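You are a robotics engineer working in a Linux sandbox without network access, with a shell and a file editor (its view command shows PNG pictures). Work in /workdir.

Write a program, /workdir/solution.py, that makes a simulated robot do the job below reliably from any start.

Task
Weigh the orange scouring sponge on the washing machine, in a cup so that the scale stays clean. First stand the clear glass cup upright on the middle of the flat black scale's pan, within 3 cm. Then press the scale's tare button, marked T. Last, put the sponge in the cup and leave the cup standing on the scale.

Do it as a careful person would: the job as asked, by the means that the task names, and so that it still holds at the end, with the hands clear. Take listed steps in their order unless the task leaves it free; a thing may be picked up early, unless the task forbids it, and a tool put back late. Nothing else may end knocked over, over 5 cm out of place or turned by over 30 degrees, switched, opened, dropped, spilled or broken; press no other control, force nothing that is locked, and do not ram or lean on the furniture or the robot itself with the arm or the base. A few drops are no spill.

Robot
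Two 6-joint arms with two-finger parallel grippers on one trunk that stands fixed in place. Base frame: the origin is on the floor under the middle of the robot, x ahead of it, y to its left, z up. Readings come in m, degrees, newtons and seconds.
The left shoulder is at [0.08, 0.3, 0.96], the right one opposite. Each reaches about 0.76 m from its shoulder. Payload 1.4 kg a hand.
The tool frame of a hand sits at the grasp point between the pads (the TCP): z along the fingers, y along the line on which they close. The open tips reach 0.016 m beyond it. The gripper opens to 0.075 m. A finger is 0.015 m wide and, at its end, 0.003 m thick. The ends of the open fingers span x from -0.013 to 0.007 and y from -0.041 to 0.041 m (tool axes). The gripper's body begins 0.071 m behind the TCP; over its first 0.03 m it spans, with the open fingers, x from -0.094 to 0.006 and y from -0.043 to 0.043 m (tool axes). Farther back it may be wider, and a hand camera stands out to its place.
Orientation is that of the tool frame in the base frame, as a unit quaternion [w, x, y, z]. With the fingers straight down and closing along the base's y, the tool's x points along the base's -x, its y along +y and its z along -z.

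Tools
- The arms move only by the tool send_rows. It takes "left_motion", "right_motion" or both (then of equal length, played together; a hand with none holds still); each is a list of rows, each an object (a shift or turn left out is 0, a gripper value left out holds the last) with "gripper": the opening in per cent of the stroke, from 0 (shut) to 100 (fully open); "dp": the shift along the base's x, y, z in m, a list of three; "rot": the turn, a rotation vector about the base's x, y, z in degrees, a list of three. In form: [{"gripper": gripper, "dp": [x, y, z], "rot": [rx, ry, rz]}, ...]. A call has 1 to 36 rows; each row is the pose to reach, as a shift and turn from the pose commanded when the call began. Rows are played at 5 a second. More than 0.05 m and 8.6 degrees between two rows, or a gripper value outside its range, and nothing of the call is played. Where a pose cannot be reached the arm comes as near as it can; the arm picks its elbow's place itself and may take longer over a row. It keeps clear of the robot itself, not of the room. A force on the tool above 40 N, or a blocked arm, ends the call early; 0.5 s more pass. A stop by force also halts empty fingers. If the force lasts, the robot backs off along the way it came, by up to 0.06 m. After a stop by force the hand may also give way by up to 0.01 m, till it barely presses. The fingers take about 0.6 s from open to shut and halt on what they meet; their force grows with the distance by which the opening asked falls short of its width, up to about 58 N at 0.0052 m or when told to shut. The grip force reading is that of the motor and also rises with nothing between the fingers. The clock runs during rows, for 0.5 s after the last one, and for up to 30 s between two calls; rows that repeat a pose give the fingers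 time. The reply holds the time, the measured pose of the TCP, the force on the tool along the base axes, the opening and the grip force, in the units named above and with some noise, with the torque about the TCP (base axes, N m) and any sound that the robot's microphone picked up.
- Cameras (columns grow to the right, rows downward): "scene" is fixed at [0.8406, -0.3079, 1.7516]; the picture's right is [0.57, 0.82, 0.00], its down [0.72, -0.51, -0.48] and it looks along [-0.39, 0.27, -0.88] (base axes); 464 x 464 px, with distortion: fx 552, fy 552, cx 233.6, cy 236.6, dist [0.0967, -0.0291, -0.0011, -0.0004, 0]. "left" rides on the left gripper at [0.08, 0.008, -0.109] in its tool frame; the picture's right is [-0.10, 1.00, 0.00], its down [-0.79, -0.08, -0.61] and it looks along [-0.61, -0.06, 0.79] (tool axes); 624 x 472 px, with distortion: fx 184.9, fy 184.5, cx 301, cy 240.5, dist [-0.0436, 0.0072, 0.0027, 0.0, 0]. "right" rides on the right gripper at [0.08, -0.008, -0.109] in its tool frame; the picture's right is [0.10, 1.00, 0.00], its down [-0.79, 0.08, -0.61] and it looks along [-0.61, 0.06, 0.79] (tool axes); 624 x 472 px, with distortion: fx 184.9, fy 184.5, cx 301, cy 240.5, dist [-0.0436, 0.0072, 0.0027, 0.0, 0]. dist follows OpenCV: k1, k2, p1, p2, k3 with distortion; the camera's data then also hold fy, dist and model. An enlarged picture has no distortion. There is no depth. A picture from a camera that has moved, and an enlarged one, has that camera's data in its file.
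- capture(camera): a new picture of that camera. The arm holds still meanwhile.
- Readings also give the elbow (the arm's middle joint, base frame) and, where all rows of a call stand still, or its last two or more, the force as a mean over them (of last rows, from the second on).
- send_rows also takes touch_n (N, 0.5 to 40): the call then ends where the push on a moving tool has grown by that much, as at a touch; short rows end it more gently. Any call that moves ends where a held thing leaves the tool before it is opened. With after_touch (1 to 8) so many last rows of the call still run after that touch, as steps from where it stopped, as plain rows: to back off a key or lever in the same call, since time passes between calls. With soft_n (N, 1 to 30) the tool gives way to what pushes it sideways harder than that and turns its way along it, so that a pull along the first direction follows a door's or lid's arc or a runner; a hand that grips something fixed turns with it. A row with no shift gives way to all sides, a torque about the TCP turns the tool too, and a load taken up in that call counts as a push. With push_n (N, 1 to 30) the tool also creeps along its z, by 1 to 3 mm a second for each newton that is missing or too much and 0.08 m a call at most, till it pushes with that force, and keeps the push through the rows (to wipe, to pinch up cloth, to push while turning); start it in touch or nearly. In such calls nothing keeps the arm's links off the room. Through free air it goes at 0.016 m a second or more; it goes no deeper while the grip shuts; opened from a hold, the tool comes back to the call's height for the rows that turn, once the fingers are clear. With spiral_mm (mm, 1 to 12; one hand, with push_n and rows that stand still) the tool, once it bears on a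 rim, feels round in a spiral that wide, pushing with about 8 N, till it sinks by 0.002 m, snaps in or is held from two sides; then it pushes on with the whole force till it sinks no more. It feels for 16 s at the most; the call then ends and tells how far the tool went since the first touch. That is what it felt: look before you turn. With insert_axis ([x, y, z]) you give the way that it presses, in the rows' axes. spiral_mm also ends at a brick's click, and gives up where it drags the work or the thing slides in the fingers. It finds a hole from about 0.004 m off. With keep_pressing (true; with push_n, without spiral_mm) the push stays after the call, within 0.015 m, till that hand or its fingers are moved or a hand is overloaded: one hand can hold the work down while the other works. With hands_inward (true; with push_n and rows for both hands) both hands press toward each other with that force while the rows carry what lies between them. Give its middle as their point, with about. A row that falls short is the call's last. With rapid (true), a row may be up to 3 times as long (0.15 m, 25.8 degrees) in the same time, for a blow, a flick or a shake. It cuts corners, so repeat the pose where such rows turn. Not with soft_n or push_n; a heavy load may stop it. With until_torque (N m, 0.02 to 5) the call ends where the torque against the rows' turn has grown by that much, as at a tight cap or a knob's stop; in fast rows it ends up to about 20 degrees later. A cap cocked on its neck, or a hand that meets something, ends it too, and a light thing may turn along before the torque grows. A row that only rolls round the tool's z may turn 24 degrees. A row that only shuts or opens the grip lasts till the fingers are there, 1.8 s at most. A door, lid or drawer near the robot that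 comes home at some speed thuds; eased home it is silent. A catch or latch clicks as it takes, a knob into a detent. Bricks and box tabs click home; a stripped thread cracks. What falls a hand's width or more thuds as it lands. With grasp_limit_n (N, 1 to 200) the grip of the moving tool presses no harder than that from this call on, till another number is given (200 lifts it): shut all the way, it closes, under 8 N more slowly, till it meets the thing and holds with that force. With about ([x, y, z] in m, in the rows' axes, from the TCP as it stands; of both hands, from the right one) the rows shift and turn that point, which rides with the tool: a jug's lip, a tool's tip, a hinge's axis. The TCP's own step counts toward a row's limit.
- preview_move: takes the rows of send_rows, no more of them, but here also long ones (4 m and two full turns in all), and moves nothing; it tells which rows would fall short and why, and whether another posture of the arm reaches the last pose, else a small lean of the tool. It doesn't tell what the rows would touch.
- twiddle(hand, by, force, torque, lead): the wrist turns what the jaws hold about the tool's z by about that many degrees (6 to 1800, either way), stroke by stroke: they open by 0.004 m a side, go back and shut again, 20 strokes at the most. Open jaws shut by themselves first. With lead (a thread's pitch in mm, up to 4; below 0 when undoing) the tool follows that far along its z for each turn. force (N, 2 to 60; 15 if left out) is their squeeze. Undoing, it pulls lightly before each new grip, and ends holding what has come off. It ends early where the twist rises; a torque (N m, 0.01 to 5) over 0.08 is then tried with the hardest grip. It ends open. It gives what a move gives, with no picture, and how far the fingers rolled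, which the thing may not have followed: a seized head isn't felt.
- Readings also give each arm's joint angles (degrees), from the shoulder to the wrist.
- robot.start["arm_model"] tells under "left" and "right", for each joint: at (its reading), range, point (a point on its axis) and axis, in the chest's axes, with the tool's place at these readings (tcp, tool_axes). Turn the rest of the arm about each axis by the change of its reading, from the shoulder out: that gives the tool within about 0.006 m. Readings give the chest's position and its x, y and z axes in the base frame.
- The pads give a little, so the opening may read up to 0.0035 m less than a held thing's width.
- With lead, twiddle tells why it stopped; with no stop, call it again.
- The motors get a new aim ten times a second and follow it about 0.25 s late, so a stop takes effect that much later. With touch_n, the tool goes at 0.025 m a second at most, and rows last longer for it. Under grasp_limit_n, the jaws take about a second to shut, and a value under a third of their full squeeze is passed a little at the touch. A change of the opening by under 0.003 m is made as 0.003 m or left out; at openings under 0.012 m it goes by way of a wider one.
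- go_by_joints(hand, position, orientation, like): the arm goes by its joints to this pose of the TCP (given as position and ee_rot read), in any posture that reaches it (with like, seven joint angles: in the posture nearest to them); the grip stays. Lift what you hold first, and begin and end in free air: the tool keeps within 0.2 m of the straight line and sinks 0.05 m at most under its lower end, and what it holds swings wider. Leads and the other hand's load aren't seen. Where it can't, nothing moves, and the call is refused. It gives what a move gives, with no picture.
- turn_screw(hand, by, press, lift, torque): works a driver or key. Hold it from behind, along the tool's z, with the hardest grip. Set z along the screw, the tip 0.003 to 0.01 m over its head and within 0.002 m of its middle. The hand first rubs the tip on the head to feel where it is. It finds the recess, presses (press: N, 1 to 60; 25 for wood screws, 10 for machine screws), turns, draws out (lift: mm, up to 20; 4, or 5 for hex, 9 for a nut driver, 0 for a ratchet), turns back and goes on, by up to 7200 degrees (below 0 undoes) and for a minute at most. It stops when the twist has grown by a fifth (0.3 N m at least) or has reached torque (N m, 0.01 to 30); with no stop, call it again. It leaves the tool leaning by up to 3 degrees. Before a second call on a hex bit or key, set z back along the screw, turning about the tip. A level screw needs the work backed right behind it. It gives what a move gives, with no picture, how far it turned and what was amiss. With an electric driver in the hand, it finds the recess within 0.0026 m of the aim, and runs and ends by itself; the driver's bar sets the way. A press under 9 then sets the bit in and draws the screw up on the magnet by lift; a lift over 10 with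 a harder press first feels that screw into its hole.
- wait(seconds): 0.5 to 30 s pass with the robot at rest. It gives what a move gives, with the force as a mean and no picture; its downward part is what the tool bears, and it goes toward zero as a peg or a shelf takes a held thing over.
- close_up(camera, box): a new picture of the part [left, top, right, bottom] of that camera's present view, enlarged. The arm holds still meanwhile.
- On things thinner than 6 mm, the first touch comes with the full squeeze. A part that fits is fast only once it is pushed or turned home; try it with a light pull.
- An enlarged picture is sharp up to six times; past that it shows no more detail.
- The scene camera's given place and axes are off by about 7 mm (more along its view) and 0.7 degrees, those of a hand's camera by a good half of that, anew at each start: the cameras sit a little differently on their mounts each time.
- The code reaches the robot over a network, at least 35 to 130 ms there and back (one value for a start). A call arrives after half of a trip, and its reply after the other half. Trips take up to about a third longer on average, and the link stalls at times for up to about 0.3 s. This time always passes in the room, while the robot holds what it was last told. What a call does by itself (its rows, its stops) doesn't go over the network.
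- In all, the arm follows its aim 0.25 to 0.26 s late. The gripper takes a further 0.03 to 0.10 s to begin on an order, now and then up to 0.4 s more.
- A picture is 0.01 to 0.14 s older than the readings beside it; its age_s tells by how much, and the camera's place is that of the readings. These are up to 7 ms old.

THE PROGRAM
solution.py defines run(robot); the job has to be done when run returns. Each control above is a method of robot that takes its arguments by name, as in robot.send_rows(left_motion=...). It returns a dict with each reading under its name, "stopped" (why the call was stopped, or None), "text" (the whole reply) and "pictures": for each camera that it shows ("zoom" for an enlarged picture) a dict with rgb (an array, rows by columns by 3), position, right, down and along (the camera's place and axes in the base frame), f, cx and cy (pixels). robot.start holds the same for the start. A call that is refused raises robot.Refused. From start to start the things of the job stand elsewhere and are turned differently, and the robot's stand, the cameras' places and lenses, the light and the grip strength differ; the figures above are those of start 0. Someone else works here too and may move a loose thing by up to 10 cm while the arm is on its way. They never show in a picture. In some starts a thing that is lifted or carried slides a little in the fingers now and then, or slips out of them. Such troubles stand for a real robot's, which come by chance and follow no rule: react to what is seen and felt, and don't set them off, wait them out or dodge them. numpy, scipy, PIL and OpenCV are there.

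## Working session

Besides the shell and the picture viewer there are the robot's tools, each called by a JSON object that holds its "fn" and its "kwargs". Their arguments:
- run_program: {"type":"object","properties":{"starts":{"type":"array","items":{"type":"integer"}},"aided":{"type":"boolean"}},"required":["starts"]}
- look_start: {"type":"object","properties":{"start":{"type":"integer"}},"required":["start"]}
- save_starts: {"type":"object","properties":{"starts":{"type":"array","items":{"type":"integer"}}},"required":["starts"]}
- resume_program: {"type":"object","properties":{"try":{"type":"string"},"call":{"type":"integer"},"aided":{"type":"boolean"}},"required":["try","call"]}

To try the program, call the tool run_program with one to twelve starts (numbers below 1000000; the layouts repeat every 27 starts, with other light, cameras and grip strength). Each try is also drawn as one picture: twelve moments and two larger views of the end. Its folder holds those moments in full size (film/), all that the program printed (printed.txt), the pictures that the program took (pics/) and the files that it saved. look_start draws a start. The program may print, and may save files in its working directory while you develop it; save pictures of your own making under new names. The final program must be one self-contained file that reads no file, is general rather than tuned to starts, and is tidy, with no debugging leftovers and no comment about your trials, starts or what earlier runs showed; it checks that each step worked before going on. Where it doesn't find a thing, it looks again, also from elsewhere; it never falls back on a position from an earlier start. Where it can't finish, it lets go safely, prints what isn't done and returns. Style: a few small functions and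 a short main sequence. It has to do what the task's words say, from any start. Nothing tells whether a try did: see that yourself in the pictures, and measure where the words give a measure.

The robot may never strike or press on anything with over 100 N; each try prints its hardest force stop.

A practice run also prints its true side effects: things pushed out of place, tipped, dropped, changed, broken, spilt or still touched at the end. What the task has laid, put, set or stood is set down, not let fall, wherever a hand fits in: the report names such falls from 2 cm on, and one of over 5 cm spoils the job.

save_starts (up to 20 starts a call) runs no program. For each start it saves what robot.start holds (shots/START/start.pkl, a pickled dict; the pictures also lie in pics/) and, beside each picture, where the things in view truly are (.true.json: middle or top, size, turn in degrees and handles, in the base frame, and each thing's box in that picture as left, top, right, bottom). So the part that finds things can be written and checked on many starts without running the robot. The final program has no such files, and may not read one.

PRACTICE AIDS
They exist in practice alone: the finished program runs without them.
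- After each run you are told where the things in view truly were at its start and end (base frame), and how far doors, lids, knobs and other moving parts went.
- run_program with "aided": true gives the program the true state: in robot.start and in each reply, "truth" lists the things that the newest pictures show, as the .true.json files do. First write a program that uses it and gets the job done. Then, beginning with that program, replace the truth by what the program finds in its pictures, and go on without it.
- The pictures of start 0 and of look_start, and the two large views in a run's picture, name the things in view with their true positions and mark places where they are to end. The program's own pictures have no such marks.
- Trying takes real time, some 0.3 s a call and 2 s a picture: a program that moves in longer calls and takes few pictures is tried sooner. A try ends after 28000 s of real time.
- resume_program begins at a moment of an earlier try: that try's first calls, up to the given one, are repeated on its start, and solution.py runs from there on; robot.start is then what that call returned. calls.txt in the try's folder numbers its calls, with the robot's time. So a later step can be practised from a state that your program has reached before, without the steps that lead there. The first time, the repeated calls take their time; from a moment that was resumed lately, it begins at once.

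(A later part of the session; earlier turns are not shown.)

{"fn": "run_program", "kwargs": {"starts": [19,10,15,0,25,21,17,26,1,4], "aided": true}}

```text
start 19: the program ran to its end; ended at 157 s after 100 calls; force stops 0; side effects: none; picture: runs/029_start19/film.png
truly, at the start (base frame, m): tumbler middle [0.684, 0.404, 0.896], turned -1.0 degrees; kitchen scale pan top [0.628, 0.22, 0.868], turned -90.0 degrees; kitchen scale tare button middle [0.524, 0.165, 0.869], slid to -0.0 (shut 0.0, open 0.002); scouring sponge middle [0.634, 0.073, 0.884]; tumbler top [0.684, 0.404, 0.862], turned -1.0 degrees; washing machine programme dial middle [0.449, 0.205, 0.768], turned to 0.0 degrees (shut 0.0, open 300.0); detergent drawer middle [0.507, 0.403, 0.767], slid to -0.0 (shut 0.0, open 0.13); kitchen scale middle [0.61, 0.22, 0.859], turned -90.0 degrees; washing machine start button middle [0.453, -0.045, 0.776], slid to -0.0 (shut 0.0, open 0.004); soap basket middle [0.635, 0.072, 0.88], turned -78.0 degrees; hand soap bottle middle [0.68, -0.028, 0.922], turned -90.0 degrees; hand soap pump middle [0.68, -0.046, 1.025], slid to -0.0 (shut 0.0, open 0.013); washing machine door middle [0.446, 0.204, 0.455], turned to -0.0 degrees (shut 0.0, open 92.0)
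truly, at the end (base frame, m): tumbler middle [0.631, 0.217, 0.914], turned -20.0 degrees; kitchen scale pan top [0.628, 0.22, 0.868], turned -90.0 degrees; kitchen scale tare button middle [0.524, 0.165, 0.869], slid to -0.0 (shut 0.0, open 0.002); scouring sponge middle [0.631, 0.217, 0.923]; tumbler top [0.631, 0.217, 0.88], turned -20.0 degrees; washing machine programme dial middle [0.449, 0.205, 0.768], turned to 0.0 degrees (shut 0.0, open 300.0); detergent drawer middle [0.507, 0.403, 0.767], slid to -0.0 (shut 0.0, open 0.13); kitchen scale middle [0.61, 0.22, 0.859], turned -90.0 degrees; washing machine start button middle [0.453, -0.045, 0.776], slid to -0.0 (shut 0.0, open 0.004)
truly, parts that move: kitchen scale tare button slides from 0 (shut) to 2 (open) mm: -0 at the start, -0 to 2 on the way, -0 at the end; washing machine programme dial turns from 0 (shut) to 300 (open) degrees: 0 at the start, 0 to 0 on the way, 0 at the end; detergent drawer slides from 0 (shut) to 130 (open) mm: -0 at the start, -0 to -0 on the way, -0 at the end; washing machine start button slides from 0 (shut) to 4 (open) mm: -0 at the start, -0 to -0 on the way, -0 at the end; hand soap pump slides from 0 (shut) to 13 (open) mm: -0 at the start, -0 to -0 on the way, -0 at the end; washing machine door turns from 0 (shut) to 92 (open) degrees: -0 at the start, -0 to -0 on the way, -0 at the end
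Done: the sponge is in the glass on the tared scale.

start 10: the program ran to its end; ended at 22 s after 22 calls; force stops 0; side effects: none; picture: runs/029_start10/film.png
truly, at the start (base frame, m): tumbler middle [0.584, 0.273, 0.896], turned 127.0 degrees; kitchen scale pan top [0.528, 0.12, 0.868], turned -90.0 degrees; kitchen scale tare button middle [0.424, 0.065, 0.869], slid to -0.0 (shut 0.0, open 0.002); scouring sponge middle [0.534, -0.027, 0.884]; tumbler top [0.584, 0.273, 0.862], turned 127.0 degrees; detergent drawer middle [0.407, 0.303, 0.767], slid to -0.0 (shut 0.0, open 0.13); washing machine start button middle [0.353, -0.145, 0.776], slid to -0.0 (shut 0.0, open 0.004); washing machine programme dial middle [0.349, 0.105, 0.768], turned to 0.0 degrees (shut 0.0, open 300.0); hand soap bottle middle [0.58, -0.128, 0.922], turned -90.0 degrees; kitchen scale middle [0.51, 0.12, 0.859], turned -90.0 degrees; hand soap pump middle [0.58, -0.146, 1.025], slid to -0.0 (shut 0.0, open 0.013); soap basket middle [0.535, -0.028, 0.88], turned -78.0 degrees; washing powder box middle [0.667, -0.122, 0.956], turned -90.0 degrees
truly, at the end (base frame, m): tumbler middle [0.584, 0.273, 0.896], turned 127.0 degrees; kitchen scale pan top [0.528, 0.12, 0.868], turned -90.0 degrees; kitchen scale tare button middle [0.424, 0.065, 0.869], slid to -0.0 (shut 0.0, open 0.002); scouring sponge middle [0.534, -0.027, 0.884]; tumbler top [0.584, 0.273, 0.862], turned 127.0 degrees; detergent drawer middle [0.407, 0.303, 0.767], slid to -0.0 (shut 0.0, open 0.13); washing machine programme dial middle [0.349, 0.105, 0.768], turned to 0.0 degrees (shut 0.0, open 300.0); kitchen scale middle [0.51, 0.12, 0.859], turned -90.0 degrees;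 washing machine start button middle [0.353, -0.145, 0.776], slid to -0.0 (shut 0.0, open 0.004); hand soap pump middle [0.58, -0.146, 1.025], slid to -0.0 (shut 0.0, open 0.013); hand soap bottle middle [0.58, -0.128, 0.922], turned -90.0 degrees; soap basket middle [0.535, -0.028, 0.88], turned -78.0 degrees
truly, parts that move: kitchen scale tare button slides from 0 (shut) to 2 (open) mm: -0 at the start, -0 to -0 on the way, -0 at the end; detergent drawer slides from 0 (shut) to 130 (open) mm: -0 at the start, -0 to -0 on the way, -0 at the end; washing machine start button slides from 0 (shut) to 4 (open) mm: -0 at the start, -0 to -0 on the way, -0 at the end; washing machine programme dial turns from 0 (shut) to 300 (open) degrees: 0 at the start, 0 to 0 on the way, 0 at the end; hand soap pump slides from 0 (shut) to 13 (open) mm: -0 at the start, -0 to -0 on the way, -0 at the end
Not done: the scale was not found

start 15: the program ran to its end; ended at 158 s after 108 calls; force stops 0; side effects: none; picture: runs/029_start15/film.png
truly, at the start (base frame, m): tumbler middle [0.515, 0.544, 0.896], turned 149.0 degrees; kitchen scale pan top [0.578, 0.32, 0.868], turned -90.0 degrees; kitchen scale tare button middle [0.474, 0.265, 0.869], slid to -0.0 (shut 0.0, open 0.002); scouring sponge middle [0.584, 0.173, 0.884]; tumbler top [0.515, 0.544, 0.862], turned 149.0 degrees; washing machine programme dial middle [0.399, 0.305, 0.768], turned to 0.0 degrees (shut 0.0, open 300.0); kitchen scale middle [0.56, 0.32, 0.859], turned -90.0 degrees; soap basket middle [0.585, 0.172, 0.88], turned -78.0 degrees; detergent drawer middle [0.457, 0.503, 0.767], slid to -0.0 (shut 0.0, open 0.13); washing machine start button middle [0.403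, 0.055, 0.776], slid to -0.0 (shut 0.0, open 0.004); hand soap bottle middle [0.63, 0.072, 0.922], turned -90.0 degrees; hand soap pump middle [0.63, 0.054, 1.025], slid to -0.0 (shut 0.0, open 0.013); washing powder box middle [0.717, 0.078, 0.956], turned -90.0 degrees; washing machine door middle [0.396, 0.304, 0.455], turned to -0.0 degrees (shut 0.0, open 92.0)
truly, at the end (base frame, m): tumbler middle [0.594, 0.319, 0.914], turned 122.0 degrees; kitchen scale pan top [0.578, 0.32, 0.868], turned -90.0 degrees; kitchen scale tare button middle [0.474, 0.265, 0.869], slid to -0.0 (shut 0.0, open 0.002); scouring sponge middle [0.593, 0.319, 0.921]; tumbler top [0.594, 0.319, 0.88], turned 122.0 degrees; washing machine programme dial middle [0.399, 0.305, 0.768], turned to 0.0 degrees (shut 0.0, open 300.0); kitchen scale middle [0.56, 0.32, 0.859], turned -90.0 degrees; washing machine start button middle [0.403, 0.055, 0.776], slid to -0.0 (shut 0.0, open 0.004); soap basket middle [0.585, 0.172, 0.88], turned -78.0 degrees; detergent drawer middle [0.457, 0.503, 0.767], slid to -0.0 (shut 0.0, open 0.13); hand soap pump middle [0.63, 0.054, 1.025], slid to -0.0 (shut 0.0, open 0.013); hand soap bottle middle [0.63, 0.072, 0.922], turned -90.0 degrees
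truly, parts that move: kitchen scale tare button slides from 0 (shut) to 2 (open) mm: -0 at the start, -0 to 2 on the way, -0 at the end; washing machine programme dial turns from 0 (shut) to 300 (open) degrees: 0 at the start, 0 to 0 on the way, 0 at the end; detergent drawer slides from 0 (shut) to 130 (open) mm: -0 at the start, -0 to -0 on the way, -0 at the end; washing machine start button slides from 0 (shut) to 4 (open) mm: -0 at the start, -0 to -0 on the way, -0 at the end; hand soap pump slides from 0 (shut) to 13 (open) mm: -0 at the start, -0 to -0 on the way, -0 at the end; washing machine door turns from 0 (shut) to 92 (open) degrees: -0 at the start, -0 to -0 on the way, -0 at the end
Done: the sponge is in the glass on the tared scale.

start 0: the program ran to its end; ended at 668 s after 439 calls; force stops 0; side effects: none; picture: runs/029_start0/film.png
truly, at the start (base frame, m): tumbler middle [0.768, -0.049, 0.896], turned -52.0 degrees; kitchen scale pan top [0.6, -0.147, 0.868], turned -135.0 degrees; kitchen scale tare button middle [0.487, -0.112, 0.869], slid to -0.0 (shut 0.0, open 0.002); scouring sponge middle [0.5, -0.255, 0.884]; tumbler top [0.768, -0.049, 0.862], turned -52.0 degrees; hand soap bottle middle [0.461, -0.359, 0.922], turned -135.0 degrees; soap basket middle [0.5, -0.257, 0.88], turned -123.0 degrees; hand soap pump middle [0.448, -0.372, 1.025], slid to -0.0 (shut 0.0, open 0.013); washing powder box middle [0.527, -0.416, 0.956], turned -135.0 degrees; kitchen scale middle [0.587, -0.134, 0.859], turned -135.0 degrees; washing machine programme dial middle [0.463, -0.031, 0.768], turned to 0.0 degrees (shut 0.0, open 300.0); rag box middle [0.693, -0.46, 0.951], turned -135.0 degrees; detergent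 drawer middle [0.644, 0.068, 0.767], slid to -0.0 (shut 0.0, open 0.13)
truly, at the end (base frame, m): tumbler middle [0.777, 0.022, 0.896], turned -48.0 degrees; kitchen scale pan top [0.599, -0.147, 0.868], turned -135.0 degrees; kitchen scale tare button middle [0.487, -0.113, 0.869], slid to -0.0 (shut 0.0, open 0.002); scouring sponge middle [0.5, -0.255, 0.884]; tumbler top [0.777, 0.022, 0.862], turned -48.0 degrees; hand soap pump middle [0.448, -0.372, 1.025], slid to -0.0 (shut 0.0, open 0.013); hand soap bottle middle [0.461, -0.359, 0.922], turned -135.0 degrees; washing machine start button middle [0.288, -0.211, 0.776], slid to -0.0 (shut 0.0, open 0.004); soap basket middle [0.5, -0.257, 0.88], turned -123.0 degrees; washing powder box middle [0.527, -0.416, 0.956], turned -135.0 degrees; kitchen scale middle [0.587, -0.134, 0.859], turned -135.0 degrees; washing machine programme dial middle [0.463, -0.031, 0.768], turned to 0.0 degrees (shut 0.0, open 300.0)
truly, parts that move: kitchen scale tare button slides from 0 (shut) to 2 (open) mm: -0 at the start, -0 to -0 on the way, -0 at the end; hand soap pump slides from 0 (shut) to 13 (open) mm: -0 at the start, -0 to -0 on the way, -0 at the end; washing machine programme dial turns from 0 (shut) to 300 (open) degrees: 0 at the start, 0 to 0 on the way, 0 at the end; detergent drawer slides from 0 (shut) to 130 (open) mm: -0 at the start, -0 to -0 on the way, -0 at the end; washing machine start button slides from 0 (shut) to 4 (open) mm: -0 at the start, -0 to -0 on the way, -0 at the end
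Not done: the glass does not stand on the middle of the pan

start 25: the program ran to its end; ended at 204 s after 136 calls; force stops 0; side effects: soap basket was pushed out of place; picture: runs/029_start25/film.png
truly, at the start (base frame, m): tumbler middle [0.708, 0.021, 0.896], turned -53.0 degrees; kitchen scale pan top [0.6, -0.147, 0.868], turned -135.0 degrees; kitchen scale tare button middle [0.487, -0.112, 0.869], slid to -0.0 (shut 0.0, open 0.002); scouring sponge middle [0.5, -0.255, 0.884]; tumbler top [0.708, 0.021, 0.862], turned -53.0 degrees; washing machine start button middle [0.288, -0.211, 0.776], slid to -0.0 (shut 0.0, open 0.004); hand soap bottle middle [0.461, -0.359, 0.922], turned -135.0 degrees; soap basket middle [0.5, -0.257, 0.88], turned -123.0 degrees; hand soap pump middle [0.448, -0.372, 1.025], slid to -0.0 (shut 0.0, open 0.013); washing powder box middle [0.527, -0.416, 0.956], turned -135.0 degrees; kitchen scale middle [0.587, -0.134, 0.859], turned -135.0 degrees; washing machine programme dial middle [0.463, -0.031, 0.768], turned to 0.0 degrees (shut 0.0, open 300.0); rag box middle [0.693, -0.46, 0.951], turned -135.0 degrees; detergent drawer middle [0.644, 0.068, 0.767], slid to -0.0 (shut 0.0, open 0.13)
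truly, at the end (base frame, m): tumbler middle [0.603, -0.15, 0.914], turned -65.0 degrees; kitchen scale pan top [0.6, -0.147, 0.868], turned -135.0 degrees; kitchen scale tare button middle [0.487, -0.112, 0.869], slid to -0.0 (shut 0.0, open 0.002); scouring sponge middle [0.437, -0.261, 0.904]; tumbler top [0.603, -0.15, 0.88], turned -65.0 degrees; hand soap pump middle [0.448, -0.374, 1.025], slid to -0.0 (shut 0.0, open 0.013); hand soap bottle middle [0.462, -0.362, 0.923], turned -139.0 degrees; washing machine start button middle [0.288, -0.211, 0.776], slid to -0.0 (shut 0.0, open 0.004); soap basket middle [0.475, -0.271, 0.88], turned -166.0 degrees; washing powder box middle [0.527, -0.416, 0.956], turned -135.0 degrees; kitchen scale middle [0.587, -0.134, 0.859], turned -135.0 degrees; washing machine programme dial middle [0.463, -0.031, 0.768], turned to 0.0 degrees (shut 0.0, open 300.0)
truly, parts that move: kitchen scale tare button slides from 0 (shut) to 2 (open) mm: -0 at the start, -0 to 2 on the way, -0 at the end; washing machine start button slides from 0 (shut) to 4 (open) mm: -0 at the start, -0 to -0 on the way, -0 at the end; hand soap pump slides from 0 (shut) to 13 (open) mm: -0 at the start, -0 to -0 on the way, -0 at the end; washing machine programme dial turns from 0 (shut) to 300 (open) degrees: 0 at the start, 0 to 0 on the way, 0 at the end; detergent drawer slides from 0 (shut) to 130 (open) mm: -0 at the start, -0 to -0 on the way, -0 at the end; washing machine door turns from 0 (shut) to 92 (open) degrees: -0 at the start, -0 to -0 on the way, -0 at the end
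Not done: row 4 steps farther than a row can; nothing moved

start 21: the program ran to its end; ended at 267 s after 179 calls; force stops 0; side effects: none; picture: runs/029_start21/film.png
truly, at the start (base frame, m): tumbler middle [0.725, 0.088, 0.896], turned 62.0 degrees; kitchen scale pan top [0.635, -0.112, 0.868], turned -135.0 degrees; kitchen scale tare button middle [0.523, -0.077, 0.869], slid to -0.0 (shut 0.0, open 0.002); scouring sponge middle [0.535, -0.22, 0.884]; tumbler top [0.725, 0.088, 0.862], turned 62.0 degrees; washing machine start button middle [0.324, -0.175, 0.776], slid to -0.0 (shut 0.0, open 0.004); hand soap bottle middle [0.496, -0.324, 0.922], turned -135.0 degrees; hand soap pump middle [0.484, -0.337, 1.025], slid to -0.0 (shut 0.0, open 0.013); soap basket middle [0.535, -0.221, 0.88], turned -123.0 degrees; washing powder box middle [0.562, -0.381, 0.956], turned -135.0 degrees; washing machine programme dial middle [0.498, 0.004, 0.768], turned to 0.0 degrees (shut 0.0, open 300.0); detergent drawer middle [0.679, 0.103, 0.767], slid to -0.0 (shut 0.0, open 0.13); kitchen scale middle [0.622, -0.099, 0.859], turned -135.0 degrees; rag box middle [0.728, -0.424, 0.951], turned -135.0 degrees
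truly, at the end (base frame, m): tumbler middle [0.636, -0.113, 0.914], turned 52.0 degrees; kitchen scale pan top [0.632, -0.113, 0.868], turned -133.0 degrees; kitchen scale tare button middle [0.518, -0.082, 0.869], slid to -0.0 (shut 0.0, open 0.002); scouring sponge middle [0.635, -0.113, 0.921]; tumbler top [0.636, -0.113, 0.88], turned 52.0 degrees; hand soap pump middle [0.484, -0.337, 1.025], slid to -0.0 (shut 0.0, open 0.013); hand soap bottle middle [0.496, -0.324, 0.922], turned -135.0 degrees; washing machine start button middle [0.324, -0.175, 0.776], slid to -0.0 (shut 0.0, open 0.004); washing powder box middle [0.562, -0.381, 0.956], turned -135.0 degrees; soap basket middle [0.535, -0.221, 0.88], turned -123.0 degrees; kitchen scale middle [0.619, -0.101, 0.859], turned -133.0 degrees
truly, parts that move: kitchen scale tare button slides from 0 (shut) to 2 (open) mm: -0 at the start, -0 to 2 on the way, -0 at the end; washing machine start button slides from 0 (shut) to 4 (open) mm: -0 at the start, -0 to -0 on the way, -0 at the end; hand soap pump slides from 0 (shut) to 13 (open) mm: -0 at the start, -0 to -0 on the way, -0 at the end; washing machine programme dial turns from 0 (shut) to 300 (open) degrees: 0 at the start, 0 to 0 on the way, 0 at the end; detergent drawer slides from 0 (shut) to 130 (open) mm: -0 at the start, -0 to -0 on the way, -0 at the end; washing machine door turns from 0 (shut) to 92 (open) degrees: -0 at the start, -0 to -0 on the way, -0 at the end
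Done: the sponge is in the glass on the tared scale.

start 17: the program ran to its end; ended at 186 s after 117 calls; force stops 0; side effects: purple bottle tipped; old sponge on the floor; purple bottle on the floor; soap basket was pushed out of place; purple bottle was pushed out of place; old sponge was dropped, not set down; picture: runs/029_start17/film.png
truly, at the start (base frame, m): tumbler middle [0.759, 0.02, 0.896], turned -12.0 degrees; kitchen scale pan top [0.6, -0.147, 0.868], turned -135.0 degrees; kitchen scale tare button middle [0.487, -0.112, 0.869], slid to -0.0 (shut 0.0, open 0.002); scouring sponge middle [0.5, -0.255, 0.884]; tumbler top [0.759, 0.02, 0.862], turned -12.0 degrees; hand soap bottle middle [0.461, -0.359, 0.922], turned -135.0 degrees; soap basket middle [0.5, -0.257, 0.88], turned -123.0 degrees; hand soap pump middle [0.448, -0.372, 1.025], slid to -0.0 (shut 0.0, open 0.013); washing powder box middle [0.527, -0.416, 0.956], turned -135.0 degrees; kitchen scale middle [0.587, -0.134, 0.859], turned -135.0 degrees; washing machine programme dial middle [0.463, -0.031, 0.768], turned to 0.0 degrees (shut 0.0, open 300.0); rag box middle [0.693, -0.46, 0.951], turned -135.0 degrees; detergent drawer middle [0.644, 0.068, 0.767], slid to -0.0 (shut 0.0, open 0.13)
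truly, at the end (base frame, m): tumbler middle [0.605, -0.145, 0.914], turned -30.0 degrees; kitchen scale pan top [0.6, -0.147, 0.868], turned -135.0 degrees; kitchen scale tare button middle [0.487, -0.112, 0.869], slid to -0.0 (shut 0.0, open 0.002); scouring sponge middle [0.297, -0.517, 0.031]; tumbler top [0.605, -0.145, 0.88], turned -30.0 degrees; washing powder box middle [0.527, -0.416, 0.956], turned -135.0 degrees; washing machine programme dial middle [0.463, -0.031, 0.768], turned to 0.0 degrees (shut 0.0, open 300.0)
truly, parts that move: kitchen scale tare button slides from 0 (shut) to 2 (open) mm: -0 at the start, -0 to 2 on the way, -0 at the end; hand soap pump slides from 0 (shut) to 13 (open) mm: -0 at the start, -0 to -0 on the way, -0 at the end; washing machine programme dial turns from 0 (shut) to 300 (open) degrees: 0 at the start, 0 to 0 on the way, 0 at the end; detergent drawer slides from 0 (shut) to 130 (open) mm: -0 at the start, -0 to -0 on the way, -0 at the end; washing machine door turns from 0 (shut) to 92 (open) degrees: -0 at the start, -0 to -0 on the way, -0 at the end
Not done: row 4 steps farther than a row can; nothing moved

start 26: the program ran to its end; ended at 602 s after 415 calls; force stops 0; side effects: none; picture: runs/029_start26/film.png
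truly, at the start (base frame, m): tumbler middle [0.78, -0.04, 0.896], turned 105.0 degrees; kitchen scale pan top [0.6, -0.147, 0.868], turned -135.0 degrees; kitchen scale tare button middle [0.487, -0.112, 0.869], slid to -0.0 (shut 0.0, open 0.002); scouring sponge middle [0.5, -0.255, 0.884]; tumbler top [0.78, -0.04, 0.862], turned 105.0 degrees; hand soap bottle middle [0.461, -0.359, 0.922], turned -135.0 degrees; soap basket middle [0.5, -0.257, 0.88], turned -123.0 degrees; hand soap pump middle [0.448, -0.372, 1.025], slid to -0.0 (shut 0.0, open 0.013); washing powder box middle [0.527, -0.416, 0.956], turned -135.0 degrees; kitchen scale middle [0.587, -0.134, 0.859], turned -135.0 degrees; washing machine programme dial middle [0.463, -0.031, 0.768], turned to 0.0 degrees (shut 0.0, open 300.0); rag box middle [0.693, -0.46, 0.951], turned -135.0 degrees; detergent drawer middle [0.644, 0.068, 0.767], slid to -0.0 (shut 0.0, open 0.13)
truly, at the end (base frame, m): tumbler middle [0.832, -0.082, 0.896], turned 105.0 degrees; kitchen scale pan top [0.6, -0.147, 0.868], turned -135.0 degrees; kitchen scale tare button middle [0.487, -0.112, 0.869], slid to -0.0 (shut 0.0, open 0.002); scouring sponge middle [0.5, -0.255, 0.884]; tumbler top [0.832, -0.082, 0.862], turned 105.0 degrees; hand soap pump middle [0.448, -0.372, 1.025], slid to -0.0 (shut 0.0, open 0.013); hand soap bottle middle [0.461, -0.359, 0.922], turned -135.0 degrees; washing machine start button middle [0.288, -0.211, 0.776], slid to -0.0 (shut 0.0, open 0.004); soap basket middle [0.5, -0.257, 0.88], turned -123.0 degrees; washing powder box middle [0.527, -0.416, 0.956], turned -135.0 degrees; kitchen scale middle [0.587, -0.134, 0.859], turned -135.0 degrees; washing machine programme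 dial middle [0.463, -0.031, 0.768], turned to 0.0 degrees (shut 0.0, open 300.0)
truly, parts that move: kitchen scale tare button slides from 0 (shut) to 2 (open) mm: -0 at the start, -0 to -0 on the way, -0 at the end; hand soap pump slides from 0 (shut) to 13 (open) mm: -0 at the start, -0 to -0 on the way, -0 at the end; washing machine programme dial turns from 0 (shut) to 300 (open) degrees: 0 at the start, 0 to 0 on the way, 0 at the end; detergent drawer slides from 0 (shut) to 130 (open) mm: -0 at the start, -0 to -0 on the way, -0 at the end; washing machine start button slides from 0 (shut) to 4 (open) mm: -0 at the start, -0 to -0 on the way, -0 at the end
Not done: the glass does not stand on the middle of the pan

start 1: the program ran to its end; ended at 211 s after 134 calls; force stops 0; side effects: none; picture: runs/029_start1/film.png
truly, at the start (base frame, m): tumbler middle [0.722, 0.351, 0.896], turned 111.0 degrees; kitchen scale pan top [0.678, 0.17, 0.868], turned -90.0 degrees; kitchen scale tare button middle [0.574, 0.115, 0.869], slid to -0.0 (shut 0.0, open 0.002); scouring sponge middle [0.684, 0.023, 0.884]; tumbler top [0.722, 0.351, 0.862], turned 111.0 degrees; detergent drawer middle [0.557, 0.353, 0.767], slid to -0.0 (shut 0.0, open 0.13); washing machine programme dial middle [0.499, 0.155, 0.768], turned to 0.0 degrees (shut 0.0, open 300.0); washing machine start button middle [0.503, -0.095, 0.776], slid to -0.0 (shut 0.0, open 0.004); kitchen scale middle [0.66, 0.17, 0.859], turned -90.0 degrees; soap basket middle [0.685, 0.022, 0.88], turned -78.0 degrees; hand soap bottle middle [0.73, -0.078, 0.922], turned -90.0 degrees; hand soap pump middle [0.73, -0.096, 1.025], slid to -0.0 (shut 0.0, open 0.013)
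truly, at the end (base frame, m): tumbler middle [0.685, 0.167, 0.914], turned 99.0 degrees; kitchen scale pan top [0.678, 0.17, 0.868], turned -90.0 degrees; kitchen scale tare button middle [0.574, 0.115, 0.869], slid to -0.0 (shut 0.0, open 0.002); scouring sponge middle [0.685, 0.166, 0.921]; tumbler top [0.685, 0.167, 0.88], turned 99.0 degrees; washing machine programme dial middle [0.499, 0.155, 0.768], turned to 0.0 degrees (shut 0.0, open 300.0); detergent drawer middle [0.557, 0.353, 0.767], slid to -0.0 (shut 0.0, open 0.13)
truly, parts that move: kitchen scale tare button slides from 0 (shut) to 2 (open) mm: -0 at the start, -0 to 2 on the way, -0 at the end; detergent drawer slides from 0 (shut) to 130 (open) mm: -0 at the start, -0 to -0 on the way, -0 at the end; washing machine programme dial turns from 0 (shut) to 300 (open) degrees: 0 at the start, 0 to 0 on the way, 0 at the end; washing machine start button slides from 0 (shut) to 4 (open) mm: -0 at the start, -0 to -0 on the way, -0 at the end; hand soap pump slides from 0 (shut) to 13 (open) mm: -0 at the start, -0 to -0 on the way, -0 at the end; washing machine door turns from 0 (shut) to 92 (open) degrees: -0 at the start, -0 to -0 on the way, -0 at the end
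Done: the sponge is in the glass on the tared scale.

start 4: the program ran to its end; ended at 155 s after 106 calls; force stops 0; side effects: none; picture: runs/029_start4/film.png
truly, at the start (base frame, m): tumbler middle [0.46, 0.552, 0.896], turned -173.0 degrees; kitchen scale pan top [0.528, 0.32, 0.868], turned -90.0 degrees; kitchen scale tare button middle [0.424, 0.265, 0.869], slid to -0.0 (shut 0.0, open 0.002); scouring sponge middle [0.534, 0.173, 0.884]; tumbler top [0.46, 0.552, 0.862], turned -173.0 degrees; washing machine programme dial middle [0.349, 0.305, 0.768], turned to 0.0 degrees (shut 0.0, open 300.0); kitchen scale middle [0.51, 0.32, 0.859], turned -90.0 degrees; detergent drawer middle [0.407, 0.503, 0.767], slid to -0.0 (shut 0.0, open 0.13); soap basket middle [0.535, 0.172, 0.88], turned -78.0 degrees; washing machine start button middle [0.353, 0.055, 0.776], slid to -0.0 (shut 0.0, open 0.004); hand soap bottle middle [0.58, 0.072, 0.922], turned -90.0 degrees; hand soap pump middle [0.58, 0.054, 1.025], slid to -0.0 (shut 0.0, open 0.013); washing powder box middle [0.667, 0.078, 0.956], turned -90.0 degrees; washing machine door middle [0.346, 0.304, 0.455], turned to -0.0 degrees (shut 0.0, open 92.0)
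truly, at the end (base frame, m): tumbler middle [0.53, 0.321, 0.914], turned 160.0 degrees; kitchen scale pan top [0.528, 0.32, 0.868], turned -90.0 degrees; kitchen scale tare button middle [0.424, 0.265, 0.869], slid to -0.0 (shut 0.0, open 0.002); scouring sponge middle [0.53, 0.319, 0.923]; tumbler top [0.53, 0.321, 0.88], turned 160.0 degrees; washing machine programme dial middle [0.349, 0.305, 0.768], turned to 0.0 degrees (shut 0.0, open 300.0); kitchen scale middle [0.51, 0.32, 0.859], turned -90.0 degrees; soap basket middle [0.535, 0.172, 0.88], turned -78.0 degrees; washing machine start button middle [0.353, 0.055, 0.776], slid to -0.0 (shut 0.0, open 0.004); detergent drawer middle [0.407, 0.503, 0.767], slid to -0.0 (shut 0.0, open 0.13); hand soap pump middle [0.58, 0.054, 1.025], slid to -0.0 (shut 0.0, open 0.013); hand soap bottle middle [0.58, 0.072, 0.922], turned -90.0 degrees
truly, parts that move: kitchen scale tare button slides from 0 (shut) to 2 (open) mm: -0 at the start, -0 to 2 on the way, -0 at the end; washing machine programme dial turns from 0 (shut) to 300 (open) degrees: 0 at the start, 0 to 0 on the way, 0 at the end; detergent drawer slides from 0 (shut) to 130 (open) mm: -0 at the start, -0 to -0 on the way, -0 at the end; washing machine start button slides from 0 (shut) to 4 (open) mm: -0 at the start, -0 to -0 on the way, -0 at the end; hand soap pump slides from 0 (shut) to 13 (open) mm: -0 at the start, -0 to -0 on the way, -0 at the end; washing machine door turns from 0 (shut) to 92 (open) degrees: -0 at the start, -0 to -0 on the way, -0 at the end
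Done: the sponge is in the glass on the tared scale.
```

```bash
cd /workdir && python3 dev/sum.py 029 | cut -c1-900; echo; cat runs/029_start10/notes.txt | cut -c1-150; for s in 25 17; do echo == $s; sed -n '/^press/,$p' runs/029_start$s/notes.txt | cut -c1-150 | head -24; done
```

```text
start0 cups c.32 c.19 cups drag drag drag drag c.45 drag drag drag drag drag drag drag drag c.46 c.47 drag drag drag drag c.46 c.46 drag drag drag drag drag drag drag drag c.47 c.47 drag drag drag drag c.44 c.47 drag drag drag drag drag drag drag drag drag drag drag drag c.47 drag drag drag drag c.47 drag drag drag drag c.46 drag drag drag drag 
start1 cups rim55w6 carry [click] press fill0.0/0.0 [left18] sgrip i(0,1,18) fill0.23/0.21 t(-2,0,14) t(4,-2,40) t(-11,2,43) t(-9,2,24) fill0.2/0.18 t(1,-1,12) t(6,0,45) t(-5,2,49) t(-5,3,24) fill0.18/0.18 t(4,-1,12) t(13,-2,37) t(1,1,42) t(2,1,7) fill0.35/0.0 
start4 cups c.31 c.3 c.32 c.27 c.25 c.16 cups rim25w4 carry [click] press fill0.0/0.0 [left18] sgrip i(10,1,10)T2 fill0.29/0.13 t(4,0,13) [left13] t(16,-3,36) t(-3,1,31) t(-2,1,-13) fill0.38/0.0 
start10 [BLOCK] [BLOCK] L.43 [BLOCK] [BLOCK] L.38 [BLOCK] [BLOCK] L.37 [BLOCK] [BLOCK] SIDE t6.9,t9.7,t11.8,t14.8,t16.9,t19.6,t20.7
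start15 cups c.38 c.29 c.47 c.39 c.14 c.23 cups L.58 c.12 c.13 cups rim30w5 carry [click] press fill0.0/0.0 sgrip i(2,0,11) fill0.27/0.15 t(3,-1,12) t(20,-3,32) t(7,0,22) t(3,0,-19) fill0.33/0.0 
start17 cups drag drag2 c.42 drag drag drag2 rim55w6 [left0] carry c.25 rim55w7 carry [click] press fill0.0/0.0 sgrip [thud] SIDE t92.1,t172.4,t177.3,t179.1,t181.9,t186.1
start19 cups rim45w6 carry c.46 [click] press fill0.0/0.0 sgrip i(5,3,16) fill0.21/0.15 t(0,0,13) [left18] t(15,-2,27) t(5,1,20) t(4,0,-8) fill0.37/0.0 
start21 cups c.24 c.25 c.31 c.31 c.21 c.22 cups c.23 c.1 cups c.47 c.38 drag drag2 c.32 c.39 drag drag2 c.43 drag drag2 c.23 cups rim47w6 carry [click] press fill0.0/0.0 sgrip i(2,3,11) fill0.16/0.13 t(3,1,13) t(17,-3,39) t(3,0,36) t(3,0,0) fill0.32/0.0 
start25 cups c.4 drag [left72] drag2 c.34 cups c.44 c.38 drag drag [left72] drag2 c.16 cups c.45 c.38 drag drag [left70] drag2 rim58w8 carry c.42 [click] press fill0.0/0.0 sgrip [left19] SIDE t189.9,t193.0
start26 cups c.35 c.42 drag drag drag drag c.42 c.43 drag drag drag drag c.38 c.41 drag drag drag drag c.4 c.41 drag drag drag drag c.37 c.4 drag drag drag drag c.38 c.4 drag drag drag drag c.39 c.38 drag drag drag drag c.41 c.4 drag drag drag drag c.37 c.35 drag drag drag drag c.38 c.37 drag drag drag drag c.38 c.39 drag drag drag drag c.37 c.41 drag drag drag drag c.39 c.34 c.38 c.4 drag drag drag drag 

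   ! 2.0 stopped in row 8 (left hand): the arm was blocked (forearm on somethin None w 75
scale S 0.58 0.92 at 499,131,868
   ! 6.9 stopped in row 3 (left hand): the arm was blocked; the commanded pose  None w 75
mount H 0.92 9.83 1.98 -3.5
locate H 0.43 162.0 79.07 -22.46 8.29 -1.87 0.45 -2.35
   ! 9.7 stopped in row 3 (left hand): the arm was blocked (forearm on somethin None w 75
scale S 0.59 0.92 at 499,131,868
   ! 11.8 stopped in row 3 (left hand): the arm was blocked (forearm on somethin None w 75
mount H 0.92 0.05 -0.04 -0.19
locate H 0.38 162.0 67.44 -27.57 12.2 -1.3 0.38 -0.92
   ! 14.8 stopped in row 3 (left hand): the arm was blocked (forearm on somethin None w 75
scale S 0.58 0.92 at 499,131,868
   ! 16.9 stopped in row 3 (left hand): the arm was blocked (forearm on somethin None w 75
mount H 0.92 -0.01 0.02 0.08
locate H 0.37 162.0 69.7 -24.74 9.51 -1.11 -0.65 -1.08
   ! 19.6 stopped in row 3 (left hand): the arm was blocked (forearm on somethin None w 75
   ! 20.7 stopped in row 3 (left hand): the arm was blocked (forearm on somethin None w 75
== 25
press H 30.0 off -1,0,-1 w 0 g 8.4 F [1. 1. 4.] L 12
locate H 0.75 146.0 0.14 1.22 -0.85 -0.23 -0.07 0.13
cup H 0.65 106.0 at 604,-149,869 err 1,1,1 tilt 0
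fill H 0.0 0.0 | sp -128,-73,-76 top -46 cup 603,-150,914 0
sponge S 1.73 1.0 at 501,-252,910 err 1,3,-6
sponge H 1.92 0.99 at 506,-254,909 err 6,1,-7
sponge H 2.01 0.96 at 503,-252,911 err 3,3,-5
sentry H 10.0 off 0,0,2 w 55 g 0.0 F [-1. -0. -0.] L 12
sdown H 10.0 -51.0 off -1,-3,-1 w 55 g 0.1 F [-7. -0. -2.] L 12 | sp-tcp 4,0,20 bk 501,-257,880 -123.0
sgrip H off 1,-2,-1 w 19 g 11.3 F [-2. -1. -1.] L 12
slift H | sp-tcp 4,0,21 bk 501,-257,880 -123.0
   ! 193.0 stopped in row 11 (right hand): the held thing left the tool; the comm None w 19
== 17
press H 30.0 off -1,0,-2 w 0 g 0.1 F [-2. -0.  1.] L 17
locate H 0.79 137.0 -1.34 0.87 -1.83 -0.44 -0.03 0.02
cup H 0.69 106.0 at 612,-145,869 err 7,0,1 tilt 0
fill H 0.0 0.0 | sp -132,-76,-76 top -46 cup 605,-145,914 0
sponge S 1.78 0.99 at 507,-249,908 err 7,6,-8
sponge H 1.9 0.99 at 510,-253,909 err 10,2,-7
sponge H 1.95 1.0 at 507,-252,911 err 7,3,-5
sentry H 10.0 off 0,-2,1 w 55 g 0.0 F [-0.  0. -1.] L 17
sdown H 10.0 -51.08 off 0,-1,-2 w 55 g 0.0 F [6. 1. 1.] L 17 | sp-tcp 9,3,17 bk 500,-257,880 -123.0
sgrip H off 0,-1,-2 w 19 g 11.5 F [ 3. -0.  1.] L 17
slift H | sp-tcp 7,1,18 bk 500,-257,880 -123.0
   ! 186.1 None thud, thud, thud w 44
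```

```bash
cd /workdir && tail -9 runs/029_start25/trace.txt | cut -c1-190; echo; tail -11 runs/029_start17/trace.txt | cut -c1-190; echo; head -5 runs/029_start10/trace.txt | cut -c1-190; grep -A3 "t9[0-4]\." runs/029_start17/trace.txt | cut -c1-150 | head -5; grep -B1 -A3 "^[0-9]* t9[2-9]\.\|^[0-9]* t10[0-2]\." runs/028_start20/trace.txt | cut -c1-190 | head -8
```

```text
55 t183.6 p 503,-255,904 p-aim 0,-2,-2 load 12 dq [-0.3  0.1  0.1 -0.2  0.1 -0.2] q [  7.  40.  53.  77.   4. -30.] J [7.1, 40.2, 0.0, 66.5, 63.5, 85.7, -29.8] w 19
56 t186.3 p 483,-257,981 p-aim -1,-2,1 load 12 dq [-0.3 -0.3  0.3 -0.1  0.   0. ] q [  7.  36.  42.  92.   4. -30.] J [7.2, 36.0, 0.0, 55.6, 78.3, 85.7, -29.5] w 19
57 t187.8 p 260,299,1010 p-aim 0,-1,0 load 0 dq [-0.1  0.   0.   0.  -0.2 -0.1] q [ -0. -19.  99.  85.  -0.  -0.] J [0.1, -19.5, 0.0, 113.1, 71.4, 89.9, 0.1] w 75
57 t189.9 p 430,-288,932 p-aim -54,-34,-49 load 12 dq [-2.9 -2.3 16.3 -1.1 -1.9 -3. ] q [  5.  34.  58.  91.   2. -33.] J [4.6, 33.9, 0.0, 71.7, 77.2, 87.8, -32.6] w 19
57 t193.0 p 438,-307,921 p-aim -65,-55,15 load 12 dq [-5.  -7.6  9.9  7.4 -3.7 -4.3] q [  2.  32.  63.  85.   0. -34.] J [2.5, 32.2, 0.0, 76.4, 71.0, 89.5, -33.9] w 19
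58 t197.2 p 492,-256,912 p-aim -11,-3,7 load 12 dq [-0.3 -0.5 -0.7  3.4  0.3 -0.4] q [  7.  39.  52.  81.   5. -30.] J [7.1, 39.5, 0.0, 65.7, 67.0, 85.5, -30.0] w 19
58 t199.0 p 489,-257,915 p-aim -14,-4,9 load 12 dq [-0.4 -0.7 -0.9  4.5  0.2 -0.3] q [  7.  39.  52.  82.   4. -30.] J [7.1, 39.3, 0.0, 65.5, 68.1, 85.5, -30.0] w 44
58 t201.0 p 472,-257,955 p-aim -5,1,-5 load 0 dq [-0.1  0.2  0.8  0.5  0.8 -0.3] q [  7.  37.  46.  91.   5. -30.] J [7.0, 37.1, 0.0, 60.1, 77.3, 84.9, -30.2] w 44
58 t204.2 p 253,-296,1001 p-aim -7,4,-9 load 0 dq [-0.3 -0.1  2.  -0.1  1.9 -0.4] q [  0. -21. 102.  84.   1.   0.] J [0.5, -20.6, 0.0, 115.6, 70.7, 89.0, 0.0] w 44

46 t160.0 p 504,-258,942 p-aim 1,-1,-1 load 17 dq [-0.2  0.3 -0.1 -0.   0.  -0.1] q [  7.  39.  45.  86.   5. -33.] J [6.5, 39.4, 0.0, 59.1, 72.0, 84.9, -32.8] w 55
47 t161.7 p 502,-258,934 p-aim 0,-2,0 load 17 dq [-0.2 -0.   0.   0.2  0.   0. ] q [  7.  39.  48.  83.   5. -33.] J [6.6, 38.8, 0.0, 62.3, 69.5, 84.9, -32.7] w 55
48 t164.1 p 507,-254,903 p-aim 0,-2,-2 load 17 dq [-0.2  0.3  0.1 -0.1  0.1 -0.1] q [  7.  40.  53.  78.   5. -32.] J [7.0, 40.2, 0.0, 66.7, 63.7, 84.9, -32.4] w 55
49 t166.1 p 507,-254,903 p-aim 0,-2,-2 load 17 dq [-0.2  0.3  0.1 -0.   0.1 -0.1] q [  7.  40.  53.  78.   5. -32.] J [7.0, 40.2, 0.0, 66.7, 63.7, 84.9, -32.4] w 19
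50 t168.7 p 488,-256,983 p-aim 0,-2,2 load 17 dq [-0.2 -0.3 -0.1  0.1  0.1 -0.1] q [  7.  36.  42.  92.   5. -32.] J [7.0, 35.9, 0.0, 55.6, 78.6, 84.9, -32.4] w 19
51 t170.2 p 260,300,1009 p-aim 0,0,-1 load 0 dq [ 0.   0.1  0.   0.  -0.1 -0.2] q [  0. -19.  99.  85.  -0.  -0.] J [-0.1, -19.3, 0.0, 113.0, 71.5, 89.9, 0.2] w 75
51 t172.4 p 433,-288,933 p-aim -54,-33,-51 load 17 dq [-3.2 -2.7 17.1 -1.8 -1.4 -2.9] q [  4.  34.  58.  91.   4. -35.] J [4.1, 33.6, 0.0, 72.1, 77.4, 86.4, -35.2] w 19
51 t177.3 p 430,-292,911 p-aim -77,-40,4 load 17 dq [-3.5 -3.6  7.  12.4 -1.9 -3.7] q [  4.  36.  60.  90.   3. -36.] J [3.7, 36.3, 0.0, 73.6, 76.2, 86.8, -36.0] w 19
51 t179.1 p 437,-295,910 p-aim -70,-43,4 load 17 dq [-3.7 -4.   7.2 10.6 -2.6 -3.3] q [  4.  36.  60.  88.   2. -36.] J [3.5, 36.1, 0.0, 73.6, 74.5, 87.7, -35.6] w 44
51 t181.9 p 371,-320,912 p-aim -55,-25,-44 load 0 dq [-3.6 -1.1 15.2 -2.7 -0.2 -2.5] q [ -0.  32.  70.  94.   2. -38.] J [0.0, 31.8, 0.0, 83.9, 80.0, 87.9, -38.0] w 44
51 t186.1 p 194,-333,944 p-aim -67,-34,-67 load 0 dq [-17.9   0.8  15.5   0.5   7.1 -17.8] q [-18. -21. 116.  86.   7. -20.] J [-17.5, -20.5, 0.0, 129.7, 71.7, 83.0, -20.1] w 44

0 t2.0 p 279,299,917 p-aim 19,0,-93 load 0 dq [ -0.3 -19.7  37.3 -41.2   0.    0.5] q [ -0. -39. 137.  44.   0.   0.] J [0.4, -39.2, 0.0, 150.3, 30.2, 90.3, -0.4] w 75
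1 t4.8 p 258,-300,1009 p-aim -2,0,-1 load 0 dq [-0.  -0.2  0.4  0.2 -0.1  0.1] q [ -0. -20. 100.  85.  -0.   0.] J [-0.1, -19.6, 0.0, 113.4, 71.7, 90.1, 0.1] w 75
2 t6.9 p 277,295,915 p-aim -110,121,-115 load 0 dq [ 19.1 -47.4  66.8 -36.6   0.8  -0.1] q [ -2. -38. 136.  45.   1.  -0.] J [2.1, -38.2, 0.0, 149.9, 31.1, 90.9, 0.2] w 75
5 t9.7 p 279,293,914 p-aim 19,-6,-96 load 0 dq [ -2.3 -18.1  36.9 -41.1   1.   -0.5] q [ -2. -38. 136.  44.   1.  -1.] J [2.4, -37.4, 0.0, 149.8, 30.3, 91.0, 0.5] w 75
7 t11.8 p 275,291,911 p-aim -70,69,-119 load 0 dq [ 12.  -33.9  53.5 -35.2   1.5  -1. ] q [ -3. -37. 136.  46.   1.  -1.] J [3.2, -36.9, 0.0, 149.5, 31.8, 91.5, 1.0] w 75
22 t90.1 p 692,-57,972 p-aim -7,-5,-32 load 299 dq [-0.1  0.7  2.5  1.6 -0.1 -0.4] q [21. 64. 12. 48.  3. -5.] J [21.0, 63.8, 0.0, 25.5, 34.2, 87.3, -
23 t92.1 p 692,-69,1000 p-aim 63,112,1 load 299 dq [  8.6  26.5 -44.7  18.1  -1.3   0.5] q [20. 54. 27. 38.  3. -5.] J [20.1, 54.2, 0.0, 40.9, 23.7, 8
26 t93.8 p 692,-69,1001 p-aim 0,0,2 load 299 dq [-0.  -0.1 -0.2  0.2 -0.  -0. ] q [20. 54. 27. 38.  3. -5.] J [20.0, 54.1, 0.0, 40.6, 24.0, 87.4, -4.9
26 t95.8 p 681,-74,1046 p-aim -1,-1,0 load 0 dq [-0.  -0.5  1.  -0.4  0.  -0. ] q [20. 54. 17. 48.  3. -5.] J [20.0, 54.1, 0.0, 29.9, 34.7, 87.4, -5.0
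26 t97.9 p 600,-84,1031 p-aim -1,-2,1 load 0 dq [-0.1 -0.4  0.3  0.1 -0.2  0. ] q [23. 44. 27. 63. -0. -3.] J [22.5, 44.3, 0.0, 40.7, 49.8, 90.3, -2.5
29 t89.5 p 512,-261,901 p-aim -2,-1,-5 load 26 dq [-0.1  0.5  0.2  0.2 -0.  -0. ] q [  6.  42.  50.  81.   8. -31.] J [5.8, 42.5, 0.0, 63.6, 66.9, 82.4, -30.9] w 19
30 t92.2 p 494,-263,977 p-aim -1,-2,-4 load 26 dq [-0.2 -0.1  1.  -0.5  0.1 -0.1] q [  6.  38.  40.  95.   8. -31.] J [5.8, 38.4, 0.0, 53.1, 81.1, 82.3, -30.9] w 19
31 t94.7 p 560,-228,1046 p-aim 0,1,2 load 26 dq [ 0.1 -0.2  0.   0.1  0.1  0.2] q [  9.  49.   6. 100.   7. -28.] J [8.8, 50.5, 0.0, 16.4, 87.7, 82.7, -27.8] w 19
31 t98.0 p 597,-155,1038 p-aim -2,-1,-2 load 26 dq [-0.1 -0.2  0.6  0.1  0.2  0.2] q [ 18.  24.  63.  39. -10.   9.] J [18.2, 24.3, 0.0, 76.8, 25.7, 99.8, 9.0] w 19
33 t101.0 p 599,-154,1023 p-aim 0,-1,-4 load 26 dq [-0.1  0.4  0.1 -0.  -0.1  0.2] q [ 18.  25.  66.  36. -10.   9.] J [17.8, 25.1, 0.0, 79.6, 21.9, 99.8, 8.7] w 19
33 t102.4 p 598,-154,1023 p-aim -1,0,-4 load 37 dq [ 0.   0.4 -0.1  0.6 -0.1 -0.2] q [ 18.  25.  66.  36. -10.   8.] J [17.9, 25.2, 0.0, 79.2, 22.5, 99.8, 8.4] w 19
34 t105.8 p 602,-152,986 p-aim 3,1,2 load 37 dq [ 0.1  0.2 -0.4 -0.5 -0.1 -0. ] q [ 18.  26.  74.  25. -10.   8.] J [18.0, 26.0, 0.0, 87.8, 11.7, 99.9, 8.4] w 19
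35 t107.6 p 603,-152,986 p-aim 3,1,2 load 37 dq [ 0.1  0.3 -0.4 -0.5 -0.1 -0.1] q [ 18.  26.  74.  25. -10.   8.] J [17.9, 26.0, 0.0, 87.7, 11.6, 99.9, 8.4] w 55
```

View /workdir/runs/029_start10/film/02_7s.png

```text
The path /workdir/runs/029_start10/film/02_7s.png does not exist. Please provide a valid path.
```

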